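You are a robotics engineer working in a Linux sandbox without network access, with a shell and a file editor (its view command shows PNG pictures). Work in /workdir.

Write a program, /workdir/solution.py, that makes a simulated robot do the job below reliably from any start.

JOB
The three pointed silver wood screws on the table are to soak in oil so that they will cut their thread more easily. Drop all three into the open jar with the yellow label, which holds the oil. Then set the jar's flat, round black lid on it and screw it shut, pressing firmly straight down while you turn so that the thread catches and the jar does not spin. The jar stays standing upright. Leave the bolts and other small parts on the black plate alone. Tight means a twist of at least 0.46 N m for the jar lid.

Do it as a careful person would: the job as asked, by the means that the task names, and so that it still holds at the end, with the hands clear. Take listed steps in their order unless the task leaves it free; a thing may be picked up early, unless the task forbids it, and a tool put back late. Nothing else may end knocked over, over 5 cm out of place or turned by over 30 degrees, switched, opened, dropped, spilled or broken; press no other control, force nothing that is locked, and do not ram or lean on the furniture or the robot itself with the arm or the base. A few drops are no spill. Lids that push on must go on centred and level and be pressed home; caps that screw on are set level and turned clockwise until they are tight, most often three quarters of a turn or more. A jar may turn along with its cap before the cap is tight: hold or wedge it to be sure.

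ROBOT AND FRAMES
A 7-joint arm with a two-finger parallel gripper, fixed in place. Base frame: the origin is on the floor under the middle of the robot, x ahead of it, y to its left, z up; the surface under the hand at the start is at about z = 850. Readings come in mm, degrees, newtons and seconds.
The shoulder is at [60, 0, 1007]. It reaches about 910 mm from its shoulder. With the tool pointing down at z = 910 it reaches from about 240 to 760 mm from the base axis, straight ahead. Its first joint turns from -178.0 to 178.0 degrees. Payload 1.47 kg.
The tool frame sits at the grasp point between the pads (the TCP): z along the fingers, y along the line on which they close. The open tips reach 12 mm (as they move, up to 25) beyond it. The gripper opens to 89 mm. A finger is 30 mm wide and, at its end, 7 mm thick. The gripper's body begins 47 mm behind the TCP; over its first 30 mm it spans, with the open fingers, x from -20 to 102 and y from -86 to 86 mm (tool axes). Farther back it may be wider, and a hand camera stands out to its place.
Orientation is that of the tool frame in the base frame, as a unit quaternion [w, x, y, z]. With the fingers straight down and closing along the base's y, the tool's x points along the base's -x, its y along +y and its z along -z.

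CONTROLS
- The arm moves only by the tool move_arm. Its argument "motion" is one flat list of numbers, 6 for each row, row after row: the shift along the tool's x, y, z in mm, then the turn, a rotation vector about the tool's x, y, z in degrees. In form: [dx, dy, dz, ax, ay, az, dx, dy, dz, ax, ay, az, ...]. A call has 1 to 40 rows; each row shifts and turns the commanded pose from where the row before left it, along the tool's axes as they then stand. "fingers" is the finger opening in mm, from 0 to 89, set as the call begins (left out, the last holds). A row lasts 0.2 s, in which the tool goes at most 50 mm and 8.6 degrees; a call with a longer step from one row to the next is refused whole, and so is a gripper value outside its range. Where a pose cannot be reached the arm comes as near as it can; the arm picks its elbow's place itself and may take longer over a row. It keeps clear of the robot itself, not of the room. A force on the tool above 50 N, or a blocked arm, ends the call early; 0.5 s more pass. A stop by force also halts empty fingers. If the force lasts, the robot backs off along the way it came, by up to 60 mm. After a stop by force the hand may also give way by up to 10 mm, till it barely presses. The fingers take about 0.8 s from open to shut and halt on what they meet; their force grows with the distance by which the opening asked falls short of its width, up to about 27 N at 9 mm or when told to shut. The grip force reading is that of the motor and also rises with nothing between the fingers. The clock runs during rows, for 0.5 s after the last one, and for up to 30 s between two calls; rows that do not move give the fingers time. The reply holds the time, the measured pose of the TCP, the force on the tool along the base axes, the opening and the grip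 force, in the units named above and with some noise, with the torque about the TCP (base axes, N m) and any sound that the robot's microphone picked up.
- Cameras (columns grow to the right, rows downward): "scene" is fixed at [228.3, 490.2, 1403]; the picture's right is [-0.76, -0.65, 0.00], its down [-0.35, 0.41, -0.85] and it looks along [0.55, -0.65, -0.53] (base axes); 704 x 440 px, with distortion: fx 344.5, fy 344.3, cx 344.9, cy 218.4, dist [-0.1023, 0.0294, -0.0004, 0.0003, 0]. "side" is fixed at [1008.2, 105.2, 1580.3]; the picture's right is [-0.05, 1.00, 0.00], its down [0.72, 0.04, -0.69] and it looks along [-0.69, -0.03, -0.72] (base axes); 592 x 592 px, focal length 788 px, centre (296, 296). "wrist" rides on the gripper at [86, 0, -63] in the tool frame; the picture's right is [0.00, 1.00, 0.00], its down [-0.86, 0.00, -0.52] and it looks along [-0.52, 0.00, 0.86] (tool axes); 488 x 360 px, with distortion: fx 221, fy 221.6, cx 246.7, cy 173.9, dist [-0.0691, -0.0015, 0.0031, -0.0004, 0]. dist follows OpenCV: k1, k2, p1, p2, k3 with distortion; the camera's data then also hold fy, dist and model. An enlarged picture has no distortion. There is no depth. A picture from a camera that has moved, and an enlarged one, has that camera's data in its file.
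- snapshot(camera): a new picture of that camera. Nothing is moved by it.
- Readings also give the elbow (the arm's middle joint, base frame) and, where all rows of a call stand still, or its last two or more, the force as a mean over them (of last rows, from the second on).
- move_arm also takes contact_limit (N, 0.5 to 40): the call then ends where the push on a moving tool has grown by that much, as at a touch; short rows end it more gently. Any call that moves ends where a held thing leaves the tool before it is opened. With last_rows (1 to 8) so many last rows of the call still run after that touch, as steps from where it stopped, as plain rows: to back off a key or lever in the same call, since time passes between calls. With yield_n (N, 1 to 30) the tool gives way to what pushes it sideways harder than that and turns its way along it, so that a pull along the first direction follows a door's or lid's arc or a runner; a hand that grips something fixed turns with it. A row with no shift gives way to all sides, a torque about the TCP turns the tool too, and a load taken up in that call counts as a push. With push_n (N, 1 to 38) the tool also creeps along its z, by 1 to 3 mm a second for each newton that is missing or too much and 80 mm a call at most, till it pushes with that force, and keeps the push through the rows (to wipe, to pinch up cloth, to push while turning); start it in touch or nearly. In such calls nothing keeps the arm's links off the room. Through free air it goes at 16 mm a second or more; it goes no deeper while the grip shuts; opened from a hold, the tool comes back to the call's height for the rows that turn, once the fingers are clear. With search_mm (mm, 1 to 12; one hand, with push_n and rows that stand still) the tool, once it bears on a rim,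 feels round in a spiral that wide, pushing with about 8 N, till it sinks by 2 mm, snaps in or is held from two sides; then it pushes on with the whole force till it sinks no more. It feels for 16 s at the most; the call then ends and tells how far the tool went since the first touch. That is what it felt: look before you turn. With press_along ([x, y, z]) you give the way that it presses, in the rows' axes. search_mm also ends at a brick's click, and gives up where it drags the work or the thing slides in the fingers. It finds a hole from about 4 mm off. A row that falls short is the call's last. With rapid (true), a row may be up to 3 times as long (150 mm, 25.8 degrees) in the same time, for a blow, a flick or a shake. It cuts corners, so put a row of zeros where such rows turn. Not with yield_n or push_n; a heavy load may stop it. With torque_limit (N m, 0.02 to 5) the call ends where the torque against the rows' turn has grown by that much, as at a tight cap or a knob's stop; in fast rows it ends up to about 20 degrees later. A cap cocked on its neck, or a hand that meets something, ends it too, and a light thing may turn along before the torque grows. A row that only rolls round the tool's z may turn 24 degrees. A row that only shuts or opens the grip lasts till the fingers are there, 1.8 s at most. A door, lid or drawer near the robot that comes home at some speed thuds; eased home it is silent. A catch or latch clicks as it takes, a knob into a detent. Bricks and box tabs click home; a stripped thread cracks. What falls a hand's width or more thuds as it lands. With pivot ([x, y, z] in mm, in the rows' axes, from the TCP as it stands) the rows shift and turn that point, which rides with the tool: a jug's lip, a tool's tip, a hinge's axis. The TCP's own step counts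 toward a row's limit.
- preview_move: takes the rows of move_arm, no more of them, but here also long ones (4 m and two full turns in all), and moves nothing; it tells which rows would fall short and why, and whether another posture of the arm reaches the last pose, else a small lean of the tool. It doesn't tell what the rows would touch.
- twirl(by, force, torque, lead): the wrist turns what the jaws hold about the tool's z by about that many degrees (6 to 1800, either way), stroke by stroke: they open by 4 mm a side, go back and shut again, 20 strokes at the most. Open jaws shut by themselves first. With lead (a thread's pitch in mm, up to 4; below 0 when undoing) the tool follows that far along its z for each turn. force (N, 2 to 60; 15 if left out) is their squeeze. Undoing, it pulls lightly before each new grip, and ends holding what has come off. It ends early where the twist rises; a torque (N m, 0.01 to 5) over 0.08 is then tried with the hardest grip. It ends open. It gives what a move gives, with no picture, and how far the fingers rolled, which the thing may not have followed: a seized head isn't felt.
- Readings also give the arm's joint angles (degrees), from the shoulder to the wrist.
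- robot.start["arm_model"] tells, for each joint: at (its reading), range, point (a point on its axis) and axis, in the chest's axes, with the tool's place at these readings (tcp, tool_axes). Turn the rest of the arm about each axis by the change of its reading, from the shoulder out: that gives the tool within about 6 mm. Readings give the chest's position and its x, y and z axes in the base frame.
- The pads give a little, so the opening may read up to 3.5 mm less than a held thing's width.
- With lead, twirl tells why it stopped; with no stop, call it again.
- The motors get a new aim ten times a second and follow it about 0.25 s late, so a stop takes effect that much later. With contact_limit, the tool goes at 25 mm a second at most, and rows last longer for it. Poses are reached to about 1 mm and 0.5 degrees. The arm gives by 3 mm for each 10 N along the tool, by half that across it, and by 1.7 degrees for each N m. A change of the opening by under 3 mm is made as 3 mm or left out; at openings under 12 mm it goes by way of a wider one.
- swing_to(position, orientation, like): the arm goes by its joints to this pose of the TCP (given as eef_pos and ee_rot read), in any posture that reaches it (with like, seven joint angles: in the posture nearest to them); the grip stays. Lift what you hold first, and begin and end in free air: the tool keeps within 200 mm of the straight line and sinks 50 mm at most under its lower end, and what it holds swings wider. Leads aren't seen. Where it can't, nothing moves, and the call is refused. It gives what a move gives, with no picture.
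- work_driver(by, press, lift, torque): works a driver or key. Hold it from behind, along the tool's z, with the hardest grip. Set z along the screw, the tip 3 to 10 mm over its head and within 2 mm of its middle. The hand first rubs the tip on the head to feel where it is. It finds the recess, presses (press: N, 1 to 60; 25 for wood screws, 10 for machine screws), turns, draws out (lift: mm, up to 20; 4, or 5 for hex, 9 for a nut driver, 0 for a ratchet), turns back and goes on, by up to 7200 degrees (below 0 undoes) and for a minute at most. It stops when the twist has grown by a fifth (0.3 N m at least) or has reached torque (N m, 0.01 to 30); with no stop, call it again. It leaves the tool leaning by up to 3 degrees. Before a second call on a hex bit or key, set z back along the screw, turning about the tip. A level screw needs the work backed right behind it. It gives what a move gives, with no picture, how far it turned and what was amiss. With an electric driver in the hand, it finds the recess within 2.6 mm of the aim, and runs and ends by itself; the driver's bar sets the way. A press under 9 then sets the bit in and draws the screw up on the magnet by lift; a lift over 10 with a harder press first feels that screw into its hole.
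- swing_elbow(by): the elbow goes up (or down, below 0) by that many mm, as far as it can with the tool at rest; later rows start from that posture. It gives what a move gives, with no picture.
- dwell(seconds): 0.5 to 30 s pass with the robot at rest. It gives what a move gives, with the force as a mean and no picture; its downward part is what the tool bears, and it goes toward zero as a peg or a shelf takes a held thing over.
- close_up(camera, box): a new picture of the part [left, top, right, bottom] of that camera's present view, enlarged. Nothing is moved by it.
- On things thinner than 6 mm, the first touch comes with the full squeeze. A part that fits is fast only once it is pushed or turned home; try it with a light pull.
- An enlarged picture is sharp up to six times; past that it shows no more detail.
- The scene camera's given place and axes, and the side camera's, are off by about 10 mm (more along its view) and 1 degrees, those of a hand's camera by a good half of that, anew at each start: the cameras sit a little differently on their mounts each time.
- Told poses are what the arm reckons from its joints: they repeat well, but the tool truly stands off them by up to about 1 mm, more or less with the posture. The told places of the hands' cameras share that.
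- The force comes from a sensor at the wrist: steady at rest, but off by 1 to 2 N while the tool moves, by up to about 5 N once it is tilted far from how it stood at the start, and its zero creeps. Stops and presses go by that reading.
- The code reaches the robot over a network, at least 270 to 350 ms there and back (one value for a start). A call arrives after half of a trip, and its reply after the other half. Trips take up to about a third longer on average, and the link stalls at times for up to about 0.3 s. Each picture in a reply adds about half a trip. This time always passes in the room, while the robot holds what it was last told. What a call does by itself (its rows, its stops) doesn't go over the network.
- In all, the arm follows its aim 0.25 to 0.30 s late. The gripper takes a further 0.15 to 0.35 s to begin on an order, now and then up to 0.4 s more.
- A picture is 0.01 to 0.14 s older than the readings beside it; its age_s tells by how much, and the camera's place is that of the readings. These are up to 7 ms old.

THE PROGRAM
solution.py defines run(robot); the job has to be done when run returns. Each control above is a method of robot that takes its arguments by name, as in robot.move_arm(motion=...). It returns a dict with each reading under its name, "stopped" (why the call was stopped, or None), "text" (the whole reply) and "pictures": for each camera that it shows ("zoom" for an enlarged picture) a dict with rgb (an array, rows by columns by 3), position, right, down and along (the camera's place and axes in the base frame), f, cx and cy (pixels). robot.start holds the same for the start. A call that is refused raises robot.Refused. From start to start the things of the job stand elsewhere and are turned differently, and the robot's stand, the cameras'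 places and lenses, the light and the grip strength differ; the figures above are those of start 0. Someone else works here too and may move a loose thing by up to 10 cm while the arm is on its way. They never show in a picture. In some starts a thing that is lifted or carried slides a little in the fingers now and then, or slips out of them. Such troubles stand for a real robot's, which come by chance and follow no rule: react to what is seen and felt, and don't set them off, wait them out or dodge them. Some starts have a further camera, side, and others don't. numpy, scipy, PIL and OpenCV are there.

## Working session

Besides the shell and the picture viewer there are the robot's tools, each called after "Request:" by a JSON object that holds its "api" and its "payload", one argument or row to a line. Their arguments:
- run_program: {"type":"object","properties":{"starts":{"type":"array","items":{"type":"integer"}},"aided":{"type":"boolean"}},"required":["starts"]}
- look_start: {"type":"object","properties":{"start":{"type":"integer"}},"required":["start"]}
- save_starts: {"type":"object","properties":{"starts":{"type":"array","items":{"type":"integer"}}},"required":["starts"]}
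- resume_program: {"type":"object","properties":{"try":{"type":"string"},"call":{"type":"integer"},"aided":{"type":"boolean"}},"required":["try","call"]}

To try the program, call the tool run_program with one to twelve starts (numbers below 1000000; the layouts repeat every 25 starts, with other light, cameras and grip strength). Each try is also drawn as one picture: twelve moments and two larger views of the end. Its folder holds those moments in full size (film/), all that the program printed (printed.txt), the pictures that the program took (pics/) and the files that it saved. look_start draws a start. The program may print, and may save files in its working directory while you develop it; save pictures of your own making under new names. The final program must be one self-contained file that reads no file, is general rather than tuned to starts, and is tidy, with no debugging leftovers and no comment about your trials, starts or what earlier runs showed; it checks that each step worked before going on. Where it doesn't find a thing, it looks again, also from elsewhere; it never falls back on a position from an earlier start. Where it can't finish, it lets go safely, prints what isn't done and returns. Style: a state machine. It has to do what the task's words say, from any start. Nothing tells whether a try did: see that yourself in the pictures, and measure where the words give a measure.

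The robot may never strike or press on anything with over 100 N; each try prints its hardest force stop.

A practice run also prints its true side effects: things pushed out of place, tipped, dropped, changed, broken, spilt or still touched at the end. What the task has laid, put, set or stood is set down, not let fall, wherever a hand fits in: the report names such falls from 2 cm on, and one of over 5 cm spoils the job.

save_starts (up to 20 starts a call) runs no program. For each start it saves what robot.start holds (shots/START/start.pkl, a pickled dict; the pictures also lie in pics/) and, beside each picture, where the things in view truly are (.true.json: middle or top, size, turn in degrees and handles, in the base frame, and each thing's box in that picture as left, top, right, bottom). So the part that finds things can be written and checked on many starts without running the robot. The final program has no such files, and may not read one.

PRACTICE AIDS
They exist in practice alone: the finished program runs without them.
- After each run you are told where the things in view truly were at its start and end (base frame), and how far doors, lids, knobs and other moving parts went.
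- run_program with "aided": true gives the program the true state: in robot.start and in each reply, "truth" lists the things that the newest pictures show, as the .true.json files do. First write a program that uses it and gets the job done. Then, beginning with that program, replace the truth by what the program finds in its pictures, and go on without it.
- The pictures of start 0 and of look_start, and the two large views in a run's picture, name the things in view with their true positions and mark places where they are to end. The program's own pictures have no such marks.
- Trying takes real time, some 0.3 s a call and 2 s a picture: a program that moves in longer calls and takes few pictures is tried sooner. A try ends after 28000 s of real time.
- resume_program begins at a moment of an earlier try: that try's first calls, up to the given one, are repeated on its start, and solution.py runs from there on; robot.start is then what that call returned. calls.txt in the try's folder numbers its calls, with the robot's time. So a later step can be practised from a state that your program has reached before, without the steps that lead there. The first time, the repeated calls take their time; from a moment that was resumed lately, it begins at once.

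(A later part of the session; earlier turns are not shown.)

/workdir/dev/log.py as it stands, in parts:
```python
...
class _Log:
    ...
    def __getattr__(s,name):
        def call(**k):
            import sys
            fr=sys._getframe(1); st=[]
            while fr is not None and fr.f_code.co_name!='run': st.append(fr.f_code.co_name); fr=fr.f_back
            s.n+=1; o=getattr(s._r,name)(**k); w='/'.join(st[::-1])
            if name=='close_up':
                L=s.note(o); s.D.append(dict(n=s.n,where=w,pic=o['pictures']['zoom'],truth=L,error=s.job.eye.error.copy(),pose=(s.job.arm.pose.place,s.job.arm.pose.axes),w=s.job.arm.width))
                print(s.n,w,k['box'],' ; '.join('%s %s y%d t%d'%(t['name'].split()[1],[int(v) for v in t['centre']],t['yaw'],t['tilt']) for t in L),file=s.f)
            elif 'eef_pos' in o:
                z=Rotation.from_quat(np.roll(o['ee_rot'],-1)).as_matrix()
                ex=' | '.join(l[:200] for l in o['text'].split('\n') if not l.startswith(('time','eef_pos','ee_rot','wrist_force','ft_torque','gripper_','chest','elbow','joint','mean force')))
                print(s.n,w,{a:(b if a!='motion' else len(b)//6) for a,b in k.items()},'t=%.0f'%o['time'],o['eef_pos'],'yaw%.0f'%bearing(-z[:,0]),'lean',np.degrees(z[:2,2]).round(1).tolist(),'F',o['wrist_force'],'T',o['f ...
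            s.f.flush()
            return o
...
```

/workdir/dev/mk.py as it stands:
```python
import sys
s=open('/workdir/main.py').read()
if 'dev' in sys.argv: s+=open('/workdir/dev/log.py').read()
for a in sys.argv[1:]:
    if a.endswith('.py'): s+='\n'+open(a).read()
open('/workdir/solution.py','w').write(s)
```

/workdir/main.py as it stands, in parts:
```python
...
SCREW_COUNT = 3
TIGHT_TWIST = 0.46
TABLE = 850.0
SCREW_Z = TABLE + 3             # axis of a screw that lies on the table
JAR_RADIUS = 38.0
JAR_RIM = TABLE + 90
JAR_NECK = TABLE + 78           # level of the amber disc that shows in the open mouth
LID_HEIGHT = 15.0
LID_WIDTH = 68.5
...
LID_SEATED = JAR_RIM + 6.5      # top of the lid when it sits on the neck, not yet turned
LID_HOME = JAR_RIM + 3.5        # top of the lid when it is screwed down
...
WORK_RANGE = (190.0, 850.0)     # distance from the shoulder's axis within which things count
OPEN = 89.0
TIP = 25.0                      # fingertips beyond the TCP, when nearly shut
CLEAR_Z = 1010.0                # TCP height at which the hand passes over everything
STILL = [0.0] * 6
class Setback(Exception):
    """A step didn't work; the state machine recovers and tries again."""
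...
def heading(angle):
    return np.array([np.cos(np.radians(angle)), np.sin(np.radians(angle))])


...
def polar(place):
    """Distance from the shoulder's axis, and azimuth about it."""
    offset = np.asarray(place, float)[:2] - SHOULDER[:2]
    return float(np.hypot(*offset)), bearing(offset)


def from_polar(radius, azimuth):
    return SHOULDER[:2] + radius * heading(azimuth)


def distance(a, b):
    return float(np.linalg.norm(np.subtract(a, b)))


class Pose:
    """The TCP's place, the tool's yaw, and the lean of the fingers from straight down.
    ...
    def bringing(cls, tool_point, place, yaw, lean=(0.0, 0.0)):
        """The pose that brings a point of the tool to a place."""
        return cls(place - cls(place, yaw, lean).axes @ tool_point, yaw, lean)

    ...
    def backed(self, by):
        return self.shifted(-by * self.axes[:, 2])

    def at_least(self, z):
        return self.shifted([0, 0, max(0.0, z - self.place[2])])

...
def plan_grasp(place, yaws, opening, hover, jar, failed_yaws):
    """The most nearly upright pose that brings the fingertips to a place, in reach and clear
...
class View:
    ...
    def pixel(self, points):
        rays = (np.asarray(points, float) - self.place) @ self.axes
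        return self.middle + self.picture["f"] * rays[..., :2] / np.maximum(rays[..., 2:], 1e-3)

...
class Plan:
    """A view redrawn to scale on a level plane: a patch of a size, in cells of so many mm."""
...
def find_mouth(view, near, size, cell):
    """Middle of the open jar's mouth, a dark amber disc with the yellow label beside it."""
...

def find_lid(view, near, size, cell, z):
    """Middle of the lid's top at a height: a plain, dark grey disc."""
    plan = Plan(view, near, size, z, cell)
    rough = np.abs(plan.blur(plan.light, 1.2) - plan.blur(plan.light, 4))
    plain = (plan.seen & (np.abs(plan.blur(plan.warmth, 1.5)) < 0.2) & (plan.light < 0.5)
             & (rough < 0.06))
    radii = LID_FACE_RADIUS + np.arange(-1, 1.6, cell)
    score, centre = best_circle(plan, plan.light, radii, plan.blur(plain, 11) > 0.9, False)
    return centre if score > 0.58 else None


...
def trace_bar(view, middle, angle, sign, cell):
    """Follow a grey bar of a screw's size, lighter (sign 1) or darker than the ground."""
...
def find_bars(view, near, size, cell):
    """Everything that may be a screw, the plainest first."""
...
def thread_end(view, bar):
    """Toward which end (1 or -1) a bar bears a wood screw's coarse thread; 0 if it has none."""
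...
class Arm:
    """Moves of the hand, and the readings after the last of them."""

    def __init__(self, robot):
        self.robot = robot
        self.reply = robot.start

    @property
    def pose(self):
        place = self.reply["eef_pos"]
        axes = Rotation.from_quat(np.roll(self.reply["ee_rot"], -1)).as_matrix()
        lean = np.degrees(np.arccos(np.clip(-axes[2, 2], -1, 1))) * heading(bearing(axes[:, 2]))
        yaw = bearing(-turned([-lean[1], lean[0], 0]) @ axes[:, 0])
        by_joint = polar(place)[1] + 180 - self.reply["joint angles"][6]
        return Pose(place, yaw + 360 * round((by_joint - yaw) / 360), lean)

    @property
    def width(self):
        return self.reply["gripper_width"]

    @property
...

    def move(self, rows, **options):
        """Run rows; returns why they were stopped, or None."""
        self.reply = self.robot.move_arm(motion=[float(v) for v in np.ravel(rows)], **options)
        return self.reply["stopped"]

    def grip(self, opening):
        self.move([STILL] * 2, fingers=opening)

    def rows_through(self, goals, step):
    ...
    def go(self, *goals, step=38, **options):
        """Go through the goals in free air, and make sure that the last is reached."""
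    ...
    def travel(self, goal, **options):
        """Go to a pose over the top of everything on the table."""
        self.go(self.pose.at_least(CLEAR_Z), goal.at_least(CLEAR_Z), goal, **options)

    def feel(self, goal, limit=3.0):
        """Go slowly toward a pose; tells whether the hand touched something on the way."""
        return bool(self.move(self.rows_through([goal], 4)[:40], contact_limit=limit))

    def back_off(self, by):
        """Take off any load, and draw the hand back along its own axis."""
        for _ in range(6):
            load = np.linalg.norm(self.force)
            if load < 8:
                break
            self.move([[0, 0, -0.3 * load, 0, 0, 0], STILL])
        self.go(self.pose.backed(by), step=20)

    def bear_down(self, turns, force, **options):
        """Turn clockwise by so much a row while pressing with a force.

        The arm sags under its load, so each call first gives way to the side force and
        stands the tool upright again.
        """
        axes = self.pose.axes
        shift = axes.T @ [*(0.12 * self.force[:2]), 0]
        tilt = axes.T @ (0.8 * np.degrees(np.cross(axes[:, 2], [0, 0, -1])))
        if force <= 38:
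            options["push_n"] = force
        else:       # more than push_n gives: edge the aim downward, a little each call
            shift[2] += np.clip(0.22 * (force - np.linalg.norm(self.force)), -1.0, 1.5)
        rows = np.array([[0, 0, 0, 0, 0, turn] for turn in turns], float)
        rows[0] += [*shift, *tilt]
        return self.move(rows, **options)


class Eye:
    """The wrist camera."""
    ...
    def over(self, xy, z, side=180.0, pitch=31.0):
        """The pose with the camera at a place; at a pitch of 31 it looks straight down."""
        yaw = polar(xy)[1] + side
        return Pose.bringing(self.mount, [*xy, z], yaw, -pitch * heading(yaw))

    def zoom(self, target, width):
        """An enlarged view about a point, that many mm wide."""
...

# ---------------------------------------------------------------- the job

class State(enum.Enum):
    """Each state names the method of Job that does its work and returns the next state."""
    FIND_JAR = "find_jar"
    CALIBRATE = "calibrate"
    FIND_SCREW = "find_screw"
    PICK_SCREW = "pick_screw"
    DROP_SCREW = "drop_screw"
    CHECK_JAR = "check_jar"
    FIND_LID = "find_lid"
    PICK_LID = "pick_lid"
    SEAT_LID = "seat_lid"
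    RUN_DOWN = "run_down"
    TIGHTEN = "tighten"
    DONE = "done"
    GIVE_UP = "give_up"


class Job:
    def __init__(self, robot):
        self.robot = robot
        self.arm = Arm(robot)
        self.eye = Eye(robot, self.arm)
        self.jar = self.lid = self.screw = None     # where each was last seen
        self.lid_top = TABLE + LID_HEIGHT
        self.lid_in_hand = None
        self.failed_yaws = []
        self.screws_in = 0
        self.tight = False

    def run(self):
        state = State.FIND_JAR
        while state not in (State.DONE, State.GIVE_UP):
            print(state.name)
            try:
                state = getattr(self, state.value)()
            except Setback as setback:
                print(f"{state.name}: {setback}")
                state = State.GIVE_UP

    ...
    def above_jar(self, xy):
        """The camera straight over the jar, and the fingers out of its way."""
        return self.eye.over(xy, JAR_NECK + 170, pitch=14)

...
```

View /workdir/dev/t.png

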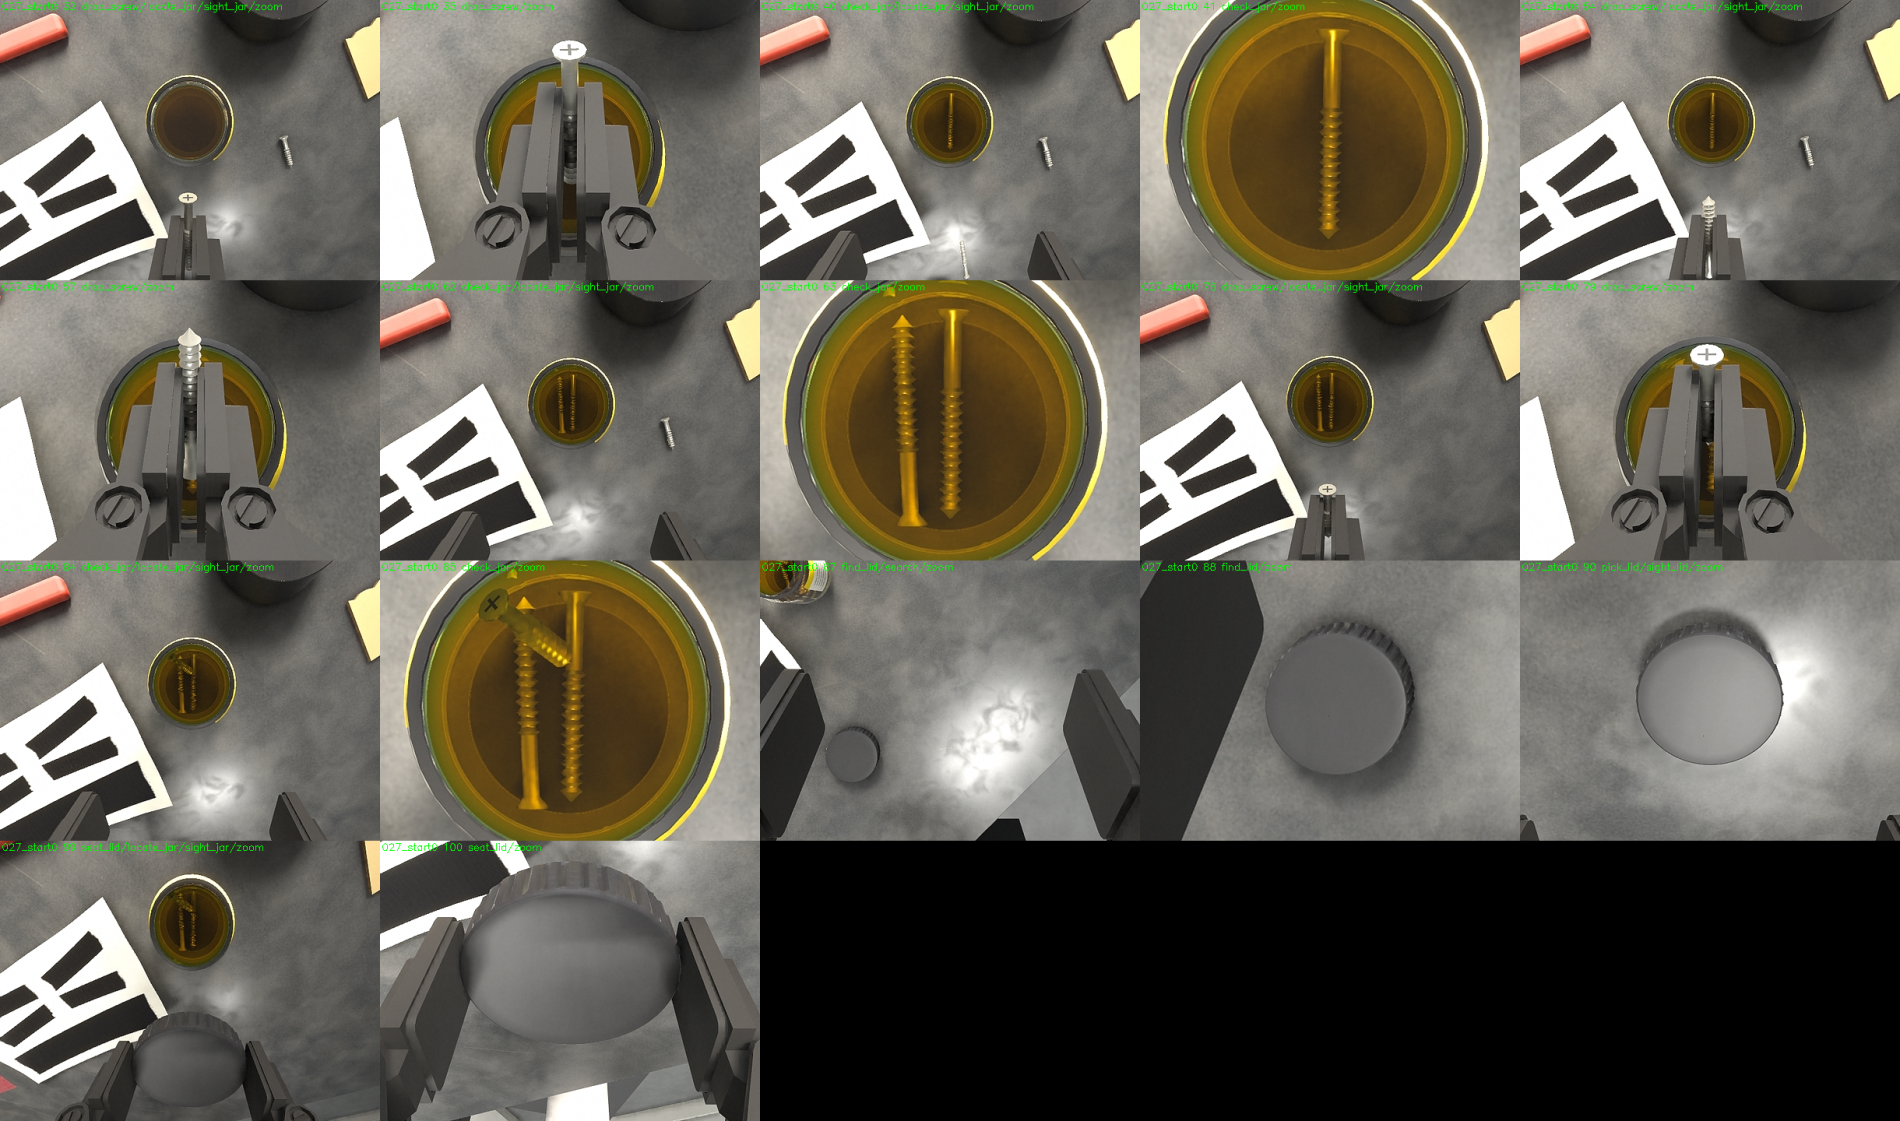

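```bash
cd /workdir; ls runs/027_start0; head -c 1500 runs/027_start0/calls.txt; python3 - <<'E'
import pickle
s=pickle.load(open('shots/0/start.pkl','rb'))
print(s.keys()); 
import json; print(json.dumps(s['arm_model'],default=str))
E
grep -v zoom runs/027_start0/log.txt | awk '{for(i=1;i<=NF;i++) if($i=="J7") printf "%s %s %s; ", $1,$2,$(i+1); print ""}' | head -70
```

```text
calls.txt
data.pkl
film
film.png
log.txt
pics
printed.txt
solution.py
1 6.6 s move_arm
2 7.0 s close_up
3 7.8 s close_up
4 10.9 s move_arm
5 11.3 s close_up
6 13.6 s move_arm
7 14.2 s close_up
8 18.0 s move_arm
9 18.4 s close_up
10 21.1 s move_arm
11 21.5 s close_up
12 25.4 s move_arm
13 25.8 s close_up
14 29.8 s move_arm
15 30.1 s close_up
16 32.6 s move_arm
17 33.0 s close_up
18 36.9 s move_arm
19 37.3 s close_up
20 40.3 s move_arm
21 40.7 s close_up
22 42.5 s close_up
23 46.8 s move_arm
24 47.3 s close_up
25 48.6 s move_arm
26 53.4 s move_arm
27 54.6 s move_arm
28 56.6 s move_arm
29 59.5 s move_arm
30 61.7 s move_arm
31 64.4 s move_arm
32 64.8 s close_up
33 68.3 s move_arm
34 71.1 s move_arm
35 71.4 s close_up
36 74.2 s move_arm
37 75.6 s move_arm
38 77.9 s move_arm
39 80.4 s move_arm
40 80.8 s close_up
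41 81.7 s close_up
42 84.7 s move_arm
43 85.1 s close_up
44 86.7 s close_up
45 90.2 s move_arm
46 90.7 s close_up
47 92.1 s move_arm
48 96.9 s move_arm
49 98.0 s move_arm
50 100.2 s move_arm
51 103.3 s move_arm
52 105.6 s move_arm
53 107.5 s move_arm
54 107.9 s close_up
55 110.9 s move_arm
56 113.6 s move_arm
57 114.2 s close_up
58 116.9 s move_arm
59 118.2 s move_arm
60 120.4 s move_arm
61 123.0 s move_arm
62 123.4 s close_up
63 124.2 s close_up
64 127.2 s move_arm
65 127.7 s close_up
66 129.3 s close_up
67 133.4 s move_arm
68 133.8 s close_up
69 135.4 s move_arm
70 140.2 s move_arm
71 141.6 s move_arm
72 143.8 s move_arm
73 146.7 s move_arm
74 148.9 s move_arm
75 151.1 s move_arm
76 151.5 s close_up
77 154.1 s move_arm
78 156.9 s move_arm
7dict_keys(['stopped', 'text', 'time', 'eef_pos', 'ee_rot', 'wrist_force', 'ft_torque', 'gripper_width', 'gripper_force', 'joint angles', 'elbow', 'chest position', 'chest axes', 'pictures', 'arm_model'])
{"at": [-86.4, -43.55, 42.54, 99.41, 30.32, 112.46, 139.82], "range": [[-175.0, 175.0], [-116.0, 118.0], [-175.0, 175.0], [-3.0, 181.0], [-175.0, 175.0], [-95.0, 178.0], [-175.0, 175.0]], "point": [[60.0, 0.0, 0.0], [60.0, 0.0, 0.0], [47.3, 201.5, 212.4], [84.5, 175.7, 239.0], [331.9, 17.8, 431.8], [331.9, 17.8, 431.8], [390.1, -31.2, 334.8]], "axis": [[0.0, 0.0, 1.0], [0.998, 0.0628, 0.0], [-0.0433, 0.6876, 0.7248], [0.7046, 0.5353, -0.4658], [0.7058, -0.5964, 0.3824], [0.6451, 0.7641, 0.0008], [0.0007, 0.0005, -1.0]], "slides": [false, false, false, false, false, false, false], "tcp": [390.2, -31.1, 185.0], "tool_axes": [[-1.0, -0.0001, -0.0007], [-0.0001, 1.0, 0.0005], [0.0007, 0.0005, -1.0]]}
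1 find_jar/locate_jar/search/travel/go/move -17; 
4 find_jar/locate_jar/sight_jar/travel/go/move -6; 
6 calibrate/travel/go/move -12; 
8 calibrate/travel/go/move 68; 
10 calibrate/travel/go/move 64; 
12 calibrate/travel/go/move 2; 
14 calibrate/travel/go/move -93; 
16 calibrate/travel/go/move -100; 
18 calibrate/travel/go/move 8; 
20 find_screw/search/travel/go/move 19; 
23 pick_screw/travel/go/move -72; 
25 pick_screw/go/move -73; 
26 pick_screw/feel/move -76; 
27 pick_screw/go/move -76; 
28 pick_screw/feel/move -77; 
29 pick_screw/move -77; 
30 pick_screw/back_off/go/move -73; 
31 drop_screw/locate_jar/sight_jar/travel/go/move 6; 
33 drop_screw/go/move 89; 
34 drop_screw/feel/move 96; 
36 drop_screw/move 96; 
37 drop_screw/go/move 87; 
38 check_jar/grip/move 87; 
39 check_jar/locate_jar/sight_jar/travel/go/move 28; 
42 find_screw/search/travel/go/move 36; 
45 pick_screw/travel/go/move 20; 
47 pick_screw/go/move 21; 
48 pick_screw/feel/move 22; 
49 pick_screw/go/move 22; 
50 pick_screw/feel/move 23; 
51 pick_screw/move 23; 
52 pick_screw/back_off/go/move 21; 
53 drop_screw/locate_jar/sight_jar/travel/go/move 26; 
55 drop_screw/go/move 92; 
56 drop_screw/feel/move 96; 
58 drop_screw/move 96; 
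59 drop_screw/go/move 89; 
60 check_jar/grip/move 90; 
61 check_jar/locate_jar/sight_jar/travel/go/move 27; 
64 find_screw/search/travel/go/move 35; 
67 pick_screw/travel/go/move -5; 
69 pick_screw/go/move -7; 
70 pick_screw/feel/move -3; 
71 pick_screw/go/move -3; 
72 pick_screw/feel/move -3; 
73 pick_screw/move -3; 
74 pick_screw/back_off/go/move -7; 
75 drop_screw/locate_jar/sight_jar/travel/go/move 28; 
77 drop_screw/go/move 104; 
78 drop_screw/feel/move 105; 
80 drop_screw/move 105; 
81 drop_screw/go/move 101; 
82 check_jar/grip/move 104; 
83 check_jar/locate_jar/sight_jar/travel/go/move 144; 
86 find_lid/search/travel/go/move 146; 
89 pick_lid/sight_lid/travel/go/move 135; 
91 pick_lid/go/move 135; 
92 pick_lid/feel/move 132; 
93 pick_lid/go/move 131; 
94 pick_lid/feel/move 130; 
95 pick_lid/move 130; 
96 pick_lid/back_off/go/move 134; 
97 seat_lid/locate_jar/sight_jar/travel/go/move 168; 
98 seat_lid/locate_jar/sight_jar/travel/go/move 175; 
101 seat_lid/go/move 175; 
```

```bash
cd /workdir; python3 - <<'E'
s=open('dev/log.py').read()
s=s.replace("""'J7 %.0f'%o['joint angles'][6]""","""'J',[int(v) for v in o['joint angles']]""")
open('dev/log.py','w').write(s)
E
cat > dev/x1.py <<'E'
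def SETUP(job):
    arm=job.arm; r=job.robot
    def J(t): print(t,[int(v) for v in arm.reply['joint angles']],[int(v) for v in arm.reply['elbow']])
    def slanted(xy,side,height=50.0):
        az=polar(xy)[1]+side
        return Pose.bringing([0,0,TIP-3],[*xy,JAR_RIM+height],az+180,55*heading(az))
    jar=np.array([604.,194.])
    J('start')
    for rnd in range(2):
        g=job.eye.over(from_polar(500,0),TABLE+420)
        if rnd:
            q=np.roll(Rotation.from_matrix(g.axes).as_quat(),1)
            arm.reply=r.swing_to(position=g.place.tolist(),orientation=q.tolist(),like=[0,0,0,80,0,50,0]); J('swing')
        else:
            arm.travel(g); J('survey')
        for side in (60,-60,60,-60):
            arm.travel(job.above_jar(jar)); J('above')
            arm.go(slanted(jar,side)); J('slant %d'%side)
            arm.travel(job.above_jar(jar)); J('above')
            arm.travel(g); J('survey')
E
python3 dev/mk.py dev dev/x1.py
```

```text
(no output)
```

Request:
{"api": "run_program", "payload": {
  "starts": [0]
}}

```text
start 0: the program ran to its end; ended at 110 s after 34 calls; force stops 0; side effects: none; picture: runs/028_start0/film.png
truly, at the start (base frame, mm): wood screw middle [618.0, -42.0, 854.0], turned -128.0 degrees; ink jar middle [604.0, 194.0, 895.0], turned 85.0 degrees; wood screw middle [448.0, 118.0, 854.0], turned 28.0 degrees; wood screw middle [612.0, 78.0, 854.0], turned -138.0 degrees; jar lid middle [368.0, 127.0, 857.0], turned -45.0 degrees
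truly, at the end (base frame, mm): wood screw middle [618.0, -42.0, 854.0], turned -128.0 degrees; ink jar middle [604.0, 194.0, 895.0], turned 85.0 degrees; wood screw middle [448.0, 118.0, 854.0], turned 28.0 degrees; wood screw middle [612.0, 78.0, 854.0], turned -138.0 degrees; cardboard spacer middle [687.0, -51.0, 852.0], turned -51.0 degrees; jar lid middle [368.0, 127.0, 857.0], turned -45.0 degrees; cardboard spacer middle [727.0, 37.0, 852.0], turned -37.0 degrees; cardboard spacer middle [730.0, -87.0, 852.0], turned -33.0 degrees; cardboard spacer middle [769.0, -2.0, 852.0], turned -20.0 degrees; cloth tape roll middle [757.0, 170.0, 874.0], turned -45.0 degrees; short tape strip middle [478.0, 295.0, 855.0], its own corners [[432.0, 327.0, 851.0], [505.0, 247.0, 866.0], [523.0, 263.0, 863.0], [450.0, 343.0, 852.0]], 100% lying open
start [-86, -43, 42, 99, 30, 112, 139] [84, 175, 1246]
survey [-39, -30, 28, 119, 23, 58, -17] [-9, 88, 1282]
above [-37, -7, 55, 117, 8, 52, -6] [78, 40, 1301]
slant 60 [-40, 14, 45, 112, 54, 55, -108] [167, -43, 1281]
above [-37, -7, 54, 117, 7, 53, -5] [81, 38, 1301]
survey [-38, -30, 28, 119, 22, 58, -16] [-10, 88, 1283]
above [-37, -7, 54, 117, 8, 52, -6] [80, 39, 1301]
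slant -60 [-13, 19, 59, 110, -76, 77, 116] [190, 13, 1274]
above [-37, -7, 55, 117, 8, 52, -5] [79, 38, 1300]
survey [-39, -30, 28, 118, 22, 58, -17] [-6, 88, 1283]
above [-35, -6, 53, 117, 6, 53, -4] [83, 34, 1301]
slant 60 [-43, 15, 49, 112, 53, 54, -107] [167, -47, 1281]
above [-36, -7, 53, 117, 8, 52, -5] [79, 38, 1301]
survey [-38, -30, 28, 118, 22, 58, -16] [-8, 85, 1284]
above [-36, -7, 53, 117, 7, 52, -5] [80, 37, 1301]
slant -60 [-13, 19, 59, 110, -76, 77, 116] [190, 15, 1274]
above [-37, -6, 54, 117, 7, 53, -5] [82, 37, 1302]
survey [-38, -30, 28, 119, 22, 58, -16] [-9, 87, 1283]
swing [-38, -30, 28, 119, 22, 58, -16] [-8, 86, 1283]
above [-35, -6, 52, 117, 6, 52, -4] [82, 36, 1302]
slant 60 [-42, 15, 47, 112, 53, 55, -108] [167, -46, 1280]
above [-34, -6, 52, 117, 7, 53, -5] [83, 35, 1302]
survey [-37, -30, 27, 119, 21, 57, -16] [-9, 84, 1283]
above [-35, -7, 52, 117, 7, 52, -5] [81, 35, 1302]
slant -60 [-12, 19, 58, 109, -76, 77, 116] [191, 16, 1274]
above [-36, -7, 53, 117, 7, 52, -5] [81, 37, 1301]
survey [-38, -30, 28, 119, 22, 58, -16] [-8, 86, 1284]
above [-36, -7, 54, 117, 7, 52, -5] [80, 36, 1301]
slant 60 [-43, 15, 48, 112, 53, 55, -107] [168, -48, 1280]
above [-35, -7, 53, 117, 8, 52, -6] [81, 37, 1302]
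survey [-38, -30, 28, 119, 22, 58, -16] [-8, 86, 1283]
above [-36, -6, 54, 117, 7, 52, -4] [81, 37, 1302]
slant -60 [-14, 19, 60, 110, -76, 76, 116] [191, 14, 1274]
above [-37, -7, 54, 117, 8, 53, -5] [81, 37, 1301]
survey [-38, -30, 28, 119, 22, 58, -16] [-10, 87, 1282]
```

```bash
cd /workdir; python3 - <<'E'
s=open('main.py').read()
i=s.index('# ---------------------------------------------------------------- the job')
head=s[:i]
head=head.replace('''def find_lid(view, near, size, cell, z):''','''def mouth_under_fingers(view, jar, angle):
    """Whether amber shows on both sides of the fingers, which point along an angle."""
    plan = Plan(view, jar, 60, JAR_NECK, 1.0, angle)
    along, across = np.meshgrid(np.arange(-30, 31), np.arange(-30, 31))
    ring = (np.hypot(along, across) < 26) & (along > 8)
    amber = plan.seen & (plan.warmth > 0.22)
    return all(amber[ring & (side * across > 13)].mean() > 0.4 for side in (1, -1))


def silver_in_jar(view, jar):
    """Area on the jar's floor, seen from straight above, that doesn't match the ring it lies in."""
    plan = Plan(view, jar, 68, TABLE + 8, 0.5)
    rows, columns = np.indices(plan.light.shape)
    ring = np.hypot(rows - rows.mean(), columns - columns.mean()).round().astype(int)
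    typical = np.array(ndimage.median(plan.light, ring, np.arange(ring.max() + 1)))
    odd = (plan.light - typical[ring] > 0.12) & (ring * plan.cell < 33)
    return float(ndimage.binary_opening(odd, np.ones((3, 3))).sum() * plan.cell ** 2)


def find_lid(view, near, size, cell, z):''')
head=head.replace('''    def back_off(self, by):
        """Take off any load, and draw the hand back along its own axis."""
        for _ in range(6):
            load = np.linalg.norm(self.force)
            if load < 8:
                break
            self.move([[0, 0, -0.3 * load, 0, 0, 0], STILL])
        self.go(self.pose.backed(by), step=20)
''','''    def unload(self):
        for _ in range(6):
            load = np.linalg.norm(self.force)
            if load < 8:
                break
            self.move([[0, 0, -0.3 * load, 0, 0, 0], STILL])

    def back_off(self, by):
        """Take off any load, and draw the hand back along its own axis."""
        self.unload()
        self.go(self.pose.backed(by), step=20)

    def right_wrist(self):
        """If the wrist has flipped over, swing back into the usual posture, high over the table."""
        joints = self.reply["joint angles"]
        if abs(joints[4]) > 95 or joints[5] < 0:
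            azimuth = polar(self.pose.place)[1]
            goal = Pose([*from_polar(420, azimuth), TABLE + 330], azimuth + 180)
            self.reply = self.robot.swing_to(
                position=goal.place.tolist(),
                orientation=np.roll(Rotation.from_matrix(goal.axes).as_quat(), 1).tolist(),
                like=[azimuth, -20, 0, 90, 0, 100, 0])
''')
head=head.replace('''    def grip(self, opening):
        self.move([STILL] * 2, fingers=opening)
''','''    def grip(self, opening):
        self.move([STILL] * 7, fingers=opening)
''')
head=head.replace('''    def move(self, rows, **options):''','''    @property
    def roll_left(self):
        """How far the wrist can still turn clockwise, and how far back."""
        return np.abs(self.reply["joints allow a turn about the tool's z of"])

    def move(self, rows, **options):''')
head=head.replace('''        return self.move(rows, **options)


class Eye''','''        stopped = self.move(rows, **options)
        if stopped and "torque grew" not in stopped:
            raise Setback(stopped)
        return bool(stopped)


class Eye''')
head=head.replace('''        """Turn clockwise by so much a row while pressing with a force.

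''','''        """Turn clockwise by so much a row while pressing with a force; tells whether a
        torque limit was reached.

''')
job='''# ---------------------------------------------------------------- the job

class State(enum.Enum):
    """Each state names the method of Job that does its work and returns the next state."""
    FIND_JAR = "find_jar"
    CALIBRATE = "calibrate"
    FIND_SCREW = "find_screw"
    PICK_SCREW = "pick_screw"
    DROP_SCREW = "drop_screw"
    CHECK_JAR = "check_jar"
    FIND_LID = "find_lid"
    PICK_LID = "pick_lid"
    SEAT_LID = "seat_lid"
    RUN_DOWN = "run_down"
    TIGHTEN = "tighten"
    RECOVER = "recover"
    FINISH = "finish"
    END = None


# The setbacks that a state may meet before the job is given up.
PATIENCE = {State.FIND_JAR: 1, State.CALIBRATE: 3, State.FIND_SCREW: 1, State.PICK_SCREW: 12,
            State.DROP_SCREW: 10, State.CHECK_JAR: 3, State.FIND_LID: 1, State.PICK_LID: 7,
            State.SEAT_LID: 7, State.RUN_DOWN: 6, State.TIGHTEN: 3, State.RECOVER: 5,
            State.FINISH: 2}


class Job:
    def __init__(self, robot):
        self.robot = robot
        self.arm = Arm(robot)
        self.eye = Eye(robot, self.arm)
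        self.calibrated = False
        self.jar = self.lid = self.screw = None     # where each was last seen
        self.lid_top = TABLE + LID_HEIGHT
        self.held = None                            # "screw", "lid" or None
        self.picked_at = None                       # the pose in which that was taken
        self.lid_in_hand = None
        self.failed_yaws = []
        self.silver = 0.0                           # area of screws seen in the jar
        self.screws_dropped = self.screws_in = 0
        self.lid_on = self.tight = False

    def run(self):
        state, setbacks = State.FIND_JAR, collections.Counter()
        while state is not State.END:
            try:
                state = getattr(self, state.value)()
            except (Setback, self.robot.Refused) as setback:
                print(f"{state.name}: {setback}")
                setbacks[state] += 1
                patient = setbacks[state] <= PATIENCE[state]
                if state is State.FINISH:
                    state = State.FINISH if patient else State.END
                else:
                    state = State.RECOVER if patient else State.FINISH
        self.report()

    def report(self):
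        if self.screws_in < SCREW_COUNT:
            print(f"Not done: only {self.screws_in} of {SCREW_COUNT} screws are in the jar.")
        if not self.lid_on:
            print("Not done: the lid isn't on the jar.")
        elif not self.tight:
            print(f"Not done: the lid is on, but wasn't felt to reach {TIGHT_TWIST} N m.")
        else:
            print("Done: the screws are in the oil and the lid is tight.")

    # Looking for things.

    def search(self, near=None):
        """Views of the table, each with its middle: about a place first, then of all that
        is in reach, and then of all of it again from elsewhere."""
        stations = []
        if near is not None:
            radius, azimuth = polar(near)
            stations.append((np.clip(radius, 450, 680), azimuth, [radius]))
        stations += [(500, azimuth, [380, 660]) for azimuth in (0, 30, -30, 60, 90, -60)]
        stations += [(600, azimuth, [380, 660]) for azimuth in range(-75, 121, 30)]
        for radius, azimuth, middles in stations:
            self.arm.travel(self.eye.over(from_polar(radius, azimuth), TABLE + 420),
                            fingers=0 if self.held else OPEN)
            for middle in (from_polar(r, azimuth) for r in middles):
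                yield self.eye.zoom([*middle, TABLE], 480), middle

    def sight_jar(self, pose_for, near):
        """The jar's mouth as seen from about straight above; None if it isn't near there."""
        for _ in range(4):
            self.arm.travel(pose_for(near))
            found = find_mouth(self.eye.zoom([*near, JAR_NECK], 260), near, 300, 0.75)
            if found is None or distance(found, near) < 6:
                return found
            near = found
        return None

    def locate_jar(self, pose_for):
        found = None if self.jar is None else self.sight_jar(pose_for, self.jar)
        if found is None:
            for view, middle in self.search(self.jar):
                guess = find_mouth(view, middle, 660, 1.25)
                if guess is not None and polar(guess)[0] < WORK_RANGE[1]:
                    found = self.sight_jar(pose_for, guess)
                    if found is not None:
                        break
            else:
                raise Setback("the jar isn't to be seen")
        self.jar = found

    def above_jar(self, xy):
        """The camera straight over the jar, and the fingers out of its way."""
        return self.eye.over(xy, JAR_NECK + 170, pitch=14)

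    def sight_lid(self, near, yaw):
        """The lid's top as seen from over it with the hand upright, or None."""
        self.arm.travel(Pose([*near, self.lid_top + 105], yaw), fingers=OPEN)
        return find_lid(self.eye.zoom([*near, self.lid_top], 170), near, 130, 0.5, self.lid_top)

    # The jar.

    def find_jar(self):
        self.locate_jar(self.above_jar)
        return State.CALIBRATE

    def calibrate(self):
        sightings = []
        for side, pitch, height in ((180, 31, 190), (115, 31, 190), (110, 6, 170), (180, 6, 200),
                                    (250, 6, 170), (245, 31, 190), (180, 31, 350)):
            self.arm.travel(self.eye.over(self.jar, JAR_NECK + height, side, pitch))
            view = self.eye.zoom([*self.jar, JAR_NECK], 150)
            found = find_mouth(view, self.jar, 120, 0.4)
            if found is None:
                raise Setback("the jar's mouth went out of sight")
            sightings.append((view.picture, view.pixel([*found, JAR_NECK])))
            self.jar, misfit = self.eye.calibrate(sightings, JAR_NECK)
        print("misfit", misfit, self.eye.error.round(2))
        if misfit > 1.5:
            raise Setback("the views of the jar don't agree")
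        self.calibrated = True
        return State.FIND_SCREW

    # The screws.

    def find_screw(self):
        for view, middle in self.search(self.screw.middle if self.screw else None):
            bars = [bar for bar in find_bars(view, middle, 640, 0.6)
                    if WORK_RANGE[0] < polar(bar.middle)[0] < WORK_RANGE[1]
                    and distance(bar.middle, self.jar) > JAR_RADIUS]
            for bar in bars[:6]:
                close = self.eye.zoom([*bar.middle, SCREW_Z], 150)
                bar = trace_bar(close, bar.middle, bar.angle, bar.sign, 0.3) or bar
                if thread_end(close, bar):
                    self.screw = bar
                    return State.PICK_SCREW
        # One screw may hide another in the jar; then none is left on the table.
        if self.screws_dropped >= SCREW_COUNT:
            self.screws_in = SCREW_COUNT
            return State.FIND_LID
        raise Setback("no further screw is to be seen")

    def screw_grasp(self, bar, toward_point, opening, yaw_near=None):
        """The grasp for a screw: about its middle, with the head outside the pads."""
        azimuth = polar(bar.middle)[1]
        yaws = [azimuth + side for side in (bar.angle - azimuth) % 180 + np.array([0, 180])
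                if 35 < side < 325]
        if yaw_near is not None:
            yaws = [yaw_near + (bar.angle - yaw_near + 90) % 180 - 90]
        spot = bar.middle + toward_point * max(0.0, 21 - bar.length / 2) * heading(bar.angle)
        return plan_grasp([*spot, SCREW_Z], yaws, opening, 100, self.jar, self.failed_yaws)

    def pick_screw(self):
        arm, bar, opening = self.arm, self.screw, 17.0
        grasp = self.screw_grasp(bar, 0, opening)
        arm.travel(grasp.backed(100), fingers=opening)
        view = self.eye.zoom([*bar.middle, SCREW_Z], 150)
        bar = trace_bar(view, bar.middle, bar.angle, bar.sign, 0.3) or bar
        toward_point = thread_end(view, bar)
        if not toward_point:
            raise Setback("the screw isn't where it was seen")
        self.screw = bar
        grasp = self.screw_grasp(bar, toward_point, opening, grasp.yaw)
        self.failed_yaws.append(grasp.yaw)
        arm.go(grasp.backed(90))
        if arm.feel(grasp.backed(18)):
            raise Setback("something is in the way of the screw")
        arm.go(grasp.backed(14), step=4)
        if not arm.feel(grasp.backed(-6)):
            raise Setback("the fingers found no table beside the screw")
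        # Leaning sideways, the lower finger rises as it shuts; the hand goes down with it.
        sink = (opening - 5) / 2 * abs(arm.pose.axes[2, 1]) - 0.5
        arm.move([[0, 0, sink, 0, 0, 0]] + [STILL] * 7, fingers=0)
        if not 3 < arm.width < 10:
            raise Setback("the fingers didn't shut on a screw")
        self.held, self.picked_at = "screw", arm.pose
        arm.back_off(100)
        return State.DROP_SCREW

    def drop_screw(self):
        def slanted(height):
            """The screw stands steeply over the mouth. The hand leans across the arm, which
            keeps the wrist well bent."""
            return Pose.bringing([0, 0, TIP - 3], [*self.jar, JAR_RIM + height], way + 180,
                                 55 * heading(way))

        arm = self.arm
        self.locate_jar(self.above_jar)
        way = polar(self.jar)[1] + 55
        arm.go(slanted(42))
        if arm.feel(slanted(8)):
            raise Setback("the screw met something over the jar")
        if not mouth_under_fingers(self.eye.zoom([*self.jar, JAR_NECK], 130), self.jar, way):
            raise Setback("the jar's mouth isn't under the screw")
        if arm.width < 3:
            raise Setback("the screw has left the fingers")
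        arm.grip(16)
        self.held, self.screw, self.failed_yaws = None, None, []
        self.screws_dropped += 1
        arm.go(slanted(50))
        return State.CHECK_JAR

    def check_jar(self):
        self.locate_jar(self.above_jar)
        silver = silver_in_jar(self.eye.zoom([*self.jar, TABLE + 8], 110), self.jar)
        print("silver", silver)
        if silver > self.silver + 40:
            self.screws_in += 1
        self.silver = max(self.silver, silver)
        return State.FIND_LID if self.screws_in == SCREW_COUNT else State.FIND_SCREW

    # The lid.

    def find_lid(self):
        if self.lid is not None:        # it has been handled, and may have come to lie on the jar
            self.lid_top = LID_SEATED
            if self.sight_lid(self.jar, polar(self.jar)[1] + 180) is not None:
                return State.RUN_DOWN
        self.lid_on, self.lid_top = False, TABLE + LID_HEIGHT
        for view, middle in self.search(self.lid):
            guess = find_lid(view, middle, 640, 1.0, self.lid_top)
            if guess is not None and WORK_RANGE[0] < polar(guess)[0] < WORK_RANGE[1]:
                close = self.eye.zoom([*guess, self.lid_top], 170)
                found = find_lid(close, guess, 110, 0.5, self.lid_top)
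                if found is not None:
                    self.lid = found
                    return State.PICK_LID
        raise Setback("the lid isn't to be seen")

    def pick_lid(self):
        arm = self.arm
        yaws = polar(self.lid)[1] + np.arange(60, 301, 30)
        yaw = plan_grasp([*self.lid, self.lid_top - LID_HEIGHT], yaws, OPEN, 100, self.jar,
                         self.failed_yaws).yaw
        found = self.sight_lid(self.lid, yaw)
        if found is None:
            raise Setback("the lid isn't where it was seen")
        self.lid = found
        self.failed_yaws.append(yaw)
        grasp = Pose([*self.lid, self.lid_top + 7.5], yaw)
        arm.go(grasp.backed(85))
        if arm.feel(grasp.backed(18)):
            raise Setback("something is in the way of the lid")
        arm.go(grasp.backed(16), step=4)
        if arm.feel(grasp):
            raise Setback("a finger came down on the lid")
        arm.grip(0)
        if abs(arm.width - LID_WIDTH) > 3:
            raise Setback("the fingers didn't shut on the lid")
        self.held, self.picked_at, self.failed_yaws = "lid", arm.pose, []
        self.lid_in_hand = arm.pose.axes.T @ ([*self.lid, self.lid_top] - arm.pose.place)
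        self.eye.zoom(arm.pose.place + arm.pose.axes @ self.lid_in_hand, 110)
        arm.back_off(60)
        return State.SEAT_LID

    def seat_lid(self):
        def beside(xy):
            azimuth = polar(xy)[1]
            return Pose([*(xy - 65 * heading(azimuth)), CLEAR_Z + 15], azimuth + 180)

        arm = self.arm
        self.locate_jar(beside)
        self.eye.zoom(arm.pose.place + arm.pose.axes @ self.lid_in_hand, 110)
        on_rim = Pose.bringing([self.lid_in_hand[0], 0, self.lid_in_hand[2]],
                               [*self.jar, JAR_RIM + LID_HEIGHT], polar(self.jar)[1] + 180)
        arm.go(on_rim.backed(30), on_rim.backed(14))
        if not arm.feel(on_rim.backed(-14)):
            raise Setback("the lid found no jar under it")
        arm.move([STILL] * 5, push_n=14, search_mm=5)
        arm.move([[0, 0, -3.5, 0, 0, 0], STILL])
        sunk = on_rim.place[2] - arm.pose.place[2]
        print("sunk", sunk)
        if not 4 < sunk < 14:
            raise Setback("the lid didn't slip onto the jar's neck")
        arm.grip(OPEN)
        self.held, self.lid, self.lid_top = None, self.jar, LID_SEATED
        arm.back_off(60)
        return State.RUN_DOWN

    def touch_lid(self):
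        """Set the shut fingertips on the lid's middle, with the wrist wound back, and so
        measure the height of its top."""
        arm = self.arm
        yaw = polar(self.jar)[1] + 180
        self.lid = self.sight_lid(self.jar, yaw)
        if self.lid is None:
            self.lid, self.lid_on = self.jar, False
            raise Setback("the lid isn't on the jar")
        touch = Pose([*self.lid, self.lid_top + TIP - 0.6], yaw + arm.roll_left[1] - 25)
        arm.go(touch.backed(45), fingers=0)
        arm.go(touch.backed(20), step=13)
        if not arm.feel(touch.backed(-7)):
            raise Setback("the fingers found no lid on the jar")
        self.lid_top = arm.pose.place[2] - TIP + 0.6
        self.lid_on = self.lid_top < LID_SEATED + 3
        print("top", self.lid_top)

    def build_press(self, force):
        for stage in (10, 20, 28, 35):
            if stage <= force:
                self.arm.bear_down([0] * 5, stage)

    def run_down(self):
        arm, force = self.arm, 22.0
        self.touch_lid()
        if not self.lid_on:
            arm.back_off(60)
            return State.PICK_LID
        self.jar = self.lid
        self.build_press(force)
        while arm.twist < 0.15 and arm.roll_left[0] > 40:
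            arm.bear_down([5, 10, 10], force)
        met = arm.twist >= 0.15
        arm.back_off(40)
        if met:
            self.lid_top = LID_HOME
        return State.TIGHTEN if met else State.RUN_DOWN

    def tighten(self):
        arm, force = self.arm, 46.0
        self.touch_lid()
        self.build_press(force)
        for _ in range(12):
            if arm.force[2] > force - 2:
                break
            arm.bear_down([2, 2], force)
        # Brisk strokes drive the thread on further than a steady turn, which spins the jar.
        for _ in range(7):
            arm.bear_down([2, 8, 8], force)
        while not self.tight and arm.roll_left[0] > 30:
            missing = max(0.02, TIGHT_TWIST + 0.01 - arm.twist)
            self.tight = arm.bear_down([2, 8, 8], force, torque_limit=missing)
        if not self.tight:
            raise Setback("the twist stayed too low")
        return State.FINISH

    # Setbacks, and the end.

    def get_clear(self):
        """Keep what is rightly held, let go of anything else, and draw the hand back."""
        arm = self.arm
        arm.unload()
        if self.held:
            arm.grip(0)
            least, most = (3, 10) if self.held == "screw" else (LID_WIDTH - 4, LID_WIDTH + 4)
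            if not least < arm.width < most:
                self.held = None
        if not self.held and arm.width > 2:
            arm.grip(min(OPEN, arm.width + 12))
        if arm.pose.place[2] < CLEAR_Z:
            arm.go(arm.pose.backed(30), arm.pose.backed(60).at_least(CLEAR_Z), step=20)
        arm.right_wrist()

    def put_back(self):
        """Set down what the hand holds where it was taken from."""
        arm = self.arm
        arm.travel(self.picked_at.backed(60))
        arm.feel(self.picked_at.backed(-3))
        arm.grip(min(OPEN, arm.width + 15))
        self.held = None
        arm.back_off(60)

    def recover(self):
        self.get_clear()
        if not self.calibrated:
            return State.FIND_JAR
        if self.held:
            return State.DROP_SCREW if self.held == "screw" else State.SEAT_LID
        if self.screws_in < SCREW_COUNT:
            return State.CHECK_JAR
        return State.RUN_DOWN if self.lid_on else State.FIND_LID

    def finish(self):
        self.get_clear()
        if self.held:
            self.put_back()
        self.arm.go(self.arm.pose.at_least(CLEAR_Z + 80), fingers=OPEN)
        return State.END


def run(robot):
    Job(robot).run()
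'''
open('main.py','w').write(head+job)
E
python3 dev/mk.py dev
```

```text
(no output)
```

Request:
{"api": "run_program", "payload": {
  "starts": [0],
  "aided": true
}}

```text
start 0: the program ran to its end; ended at 442 s after 247 calls; force stops 0; side effects: none; picture: runs/029_start0/film.png
truly, at the start (base frame, mm): wood screw middle [618.0, -42.0, 854.0], turned -128.0 degrees; ink jar middle [604.0, 194.0, 895.0], turned 85.0 degrees; wood screw middle [448.0, 118.0, 854.0], turned 28.0 degrees; wood screw middle [612.0, 78.0, 854.0], turned -138.0 degrees; jar lid middle [368.0, 127.0, 857.0], turned -45.0 degrees
truly, at the end (base frame, mm): wood screw middle [604.0, 190.0, 857.0], turned 104.0 degrees; ink jar middle [611.0, 188.0, 895.0], turned -73.0 degrees; wood screw middle [618.0, 194.0, 857.0], turned -79.0 degrees; wood screw middle [629.0, 183.0, 857.0], turned -89.0 degrees; jar lid middle [611.0, 188.0, 936.0], turned -98.0 degrees; cloth tape roll middle [757.0, 170.0, 874.0], turned -45.0 degrees; short tape strip middle [478.0, 295.0, 855.0], its own corners [[432.0, 327.0, 851.0], [505.0, 247.0, 866.0], [523.0, 263.0, 863.0], [450.0, 343.0, 852.0]], 100% lying open; short tape strip middle [508.0, 324.0, 852.0], its own corners [[456.0, 347.0, 852.0], [545.0, 283.0, 860.0], [559.0, 302.0, 857.0], [470.0, 366.0, 852.0]], 100% lying open; cardboard spacer middle [727.0, 37.0, 852.0], turned -37.0 degrees; ink spatula middle [590.0, 421.0, 857.0], turned 127.0 degrees; release paper middle [424.0, 333.0, 859.0], its own corners [[254.0, 375.0, 863.0], [478.0, 172.0, 893.0], [595.0, 291.0, 862.0], [372.0, 494.0, 887.0]], 100% lying open; long tape strip middle [391.0, 300.0, 857.0], its own corners [[273.0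, 377.0, 860.0], [476.0, 192.0, 883.0], [509.0, 225.0, 874.0], [306.0, 411.0, 864.0]], 100% lying open; cardboard spacer middle [769.0, -2.0, 852.0], turned -20.0 degrees; cardboard spacer middle [687.0, -51.0, 852.0], turned -51.0 degrees; battery charger middle [924.0, 220.0, 879.0], turned -59.0 degrees; short tape strip middle [410.0, 416.0, 856.0], its own corners [[364.0, 447.0, 868.0], [438.0, 368.0, 851.0], [456.0, 385.0, 851.0], [382.0, 462.0, 871.0]], 100% lying open
misfit 0.2993275835358569 [ 3.54  3.16 -2.69 -0.41 -0.53 -0.17]
silver 786.25
silver 828.25
silver 837.0
sunk 9.295938475160142
top 945.4
top 942.6
Done: the screws are in the oil and the lid is tight.
```

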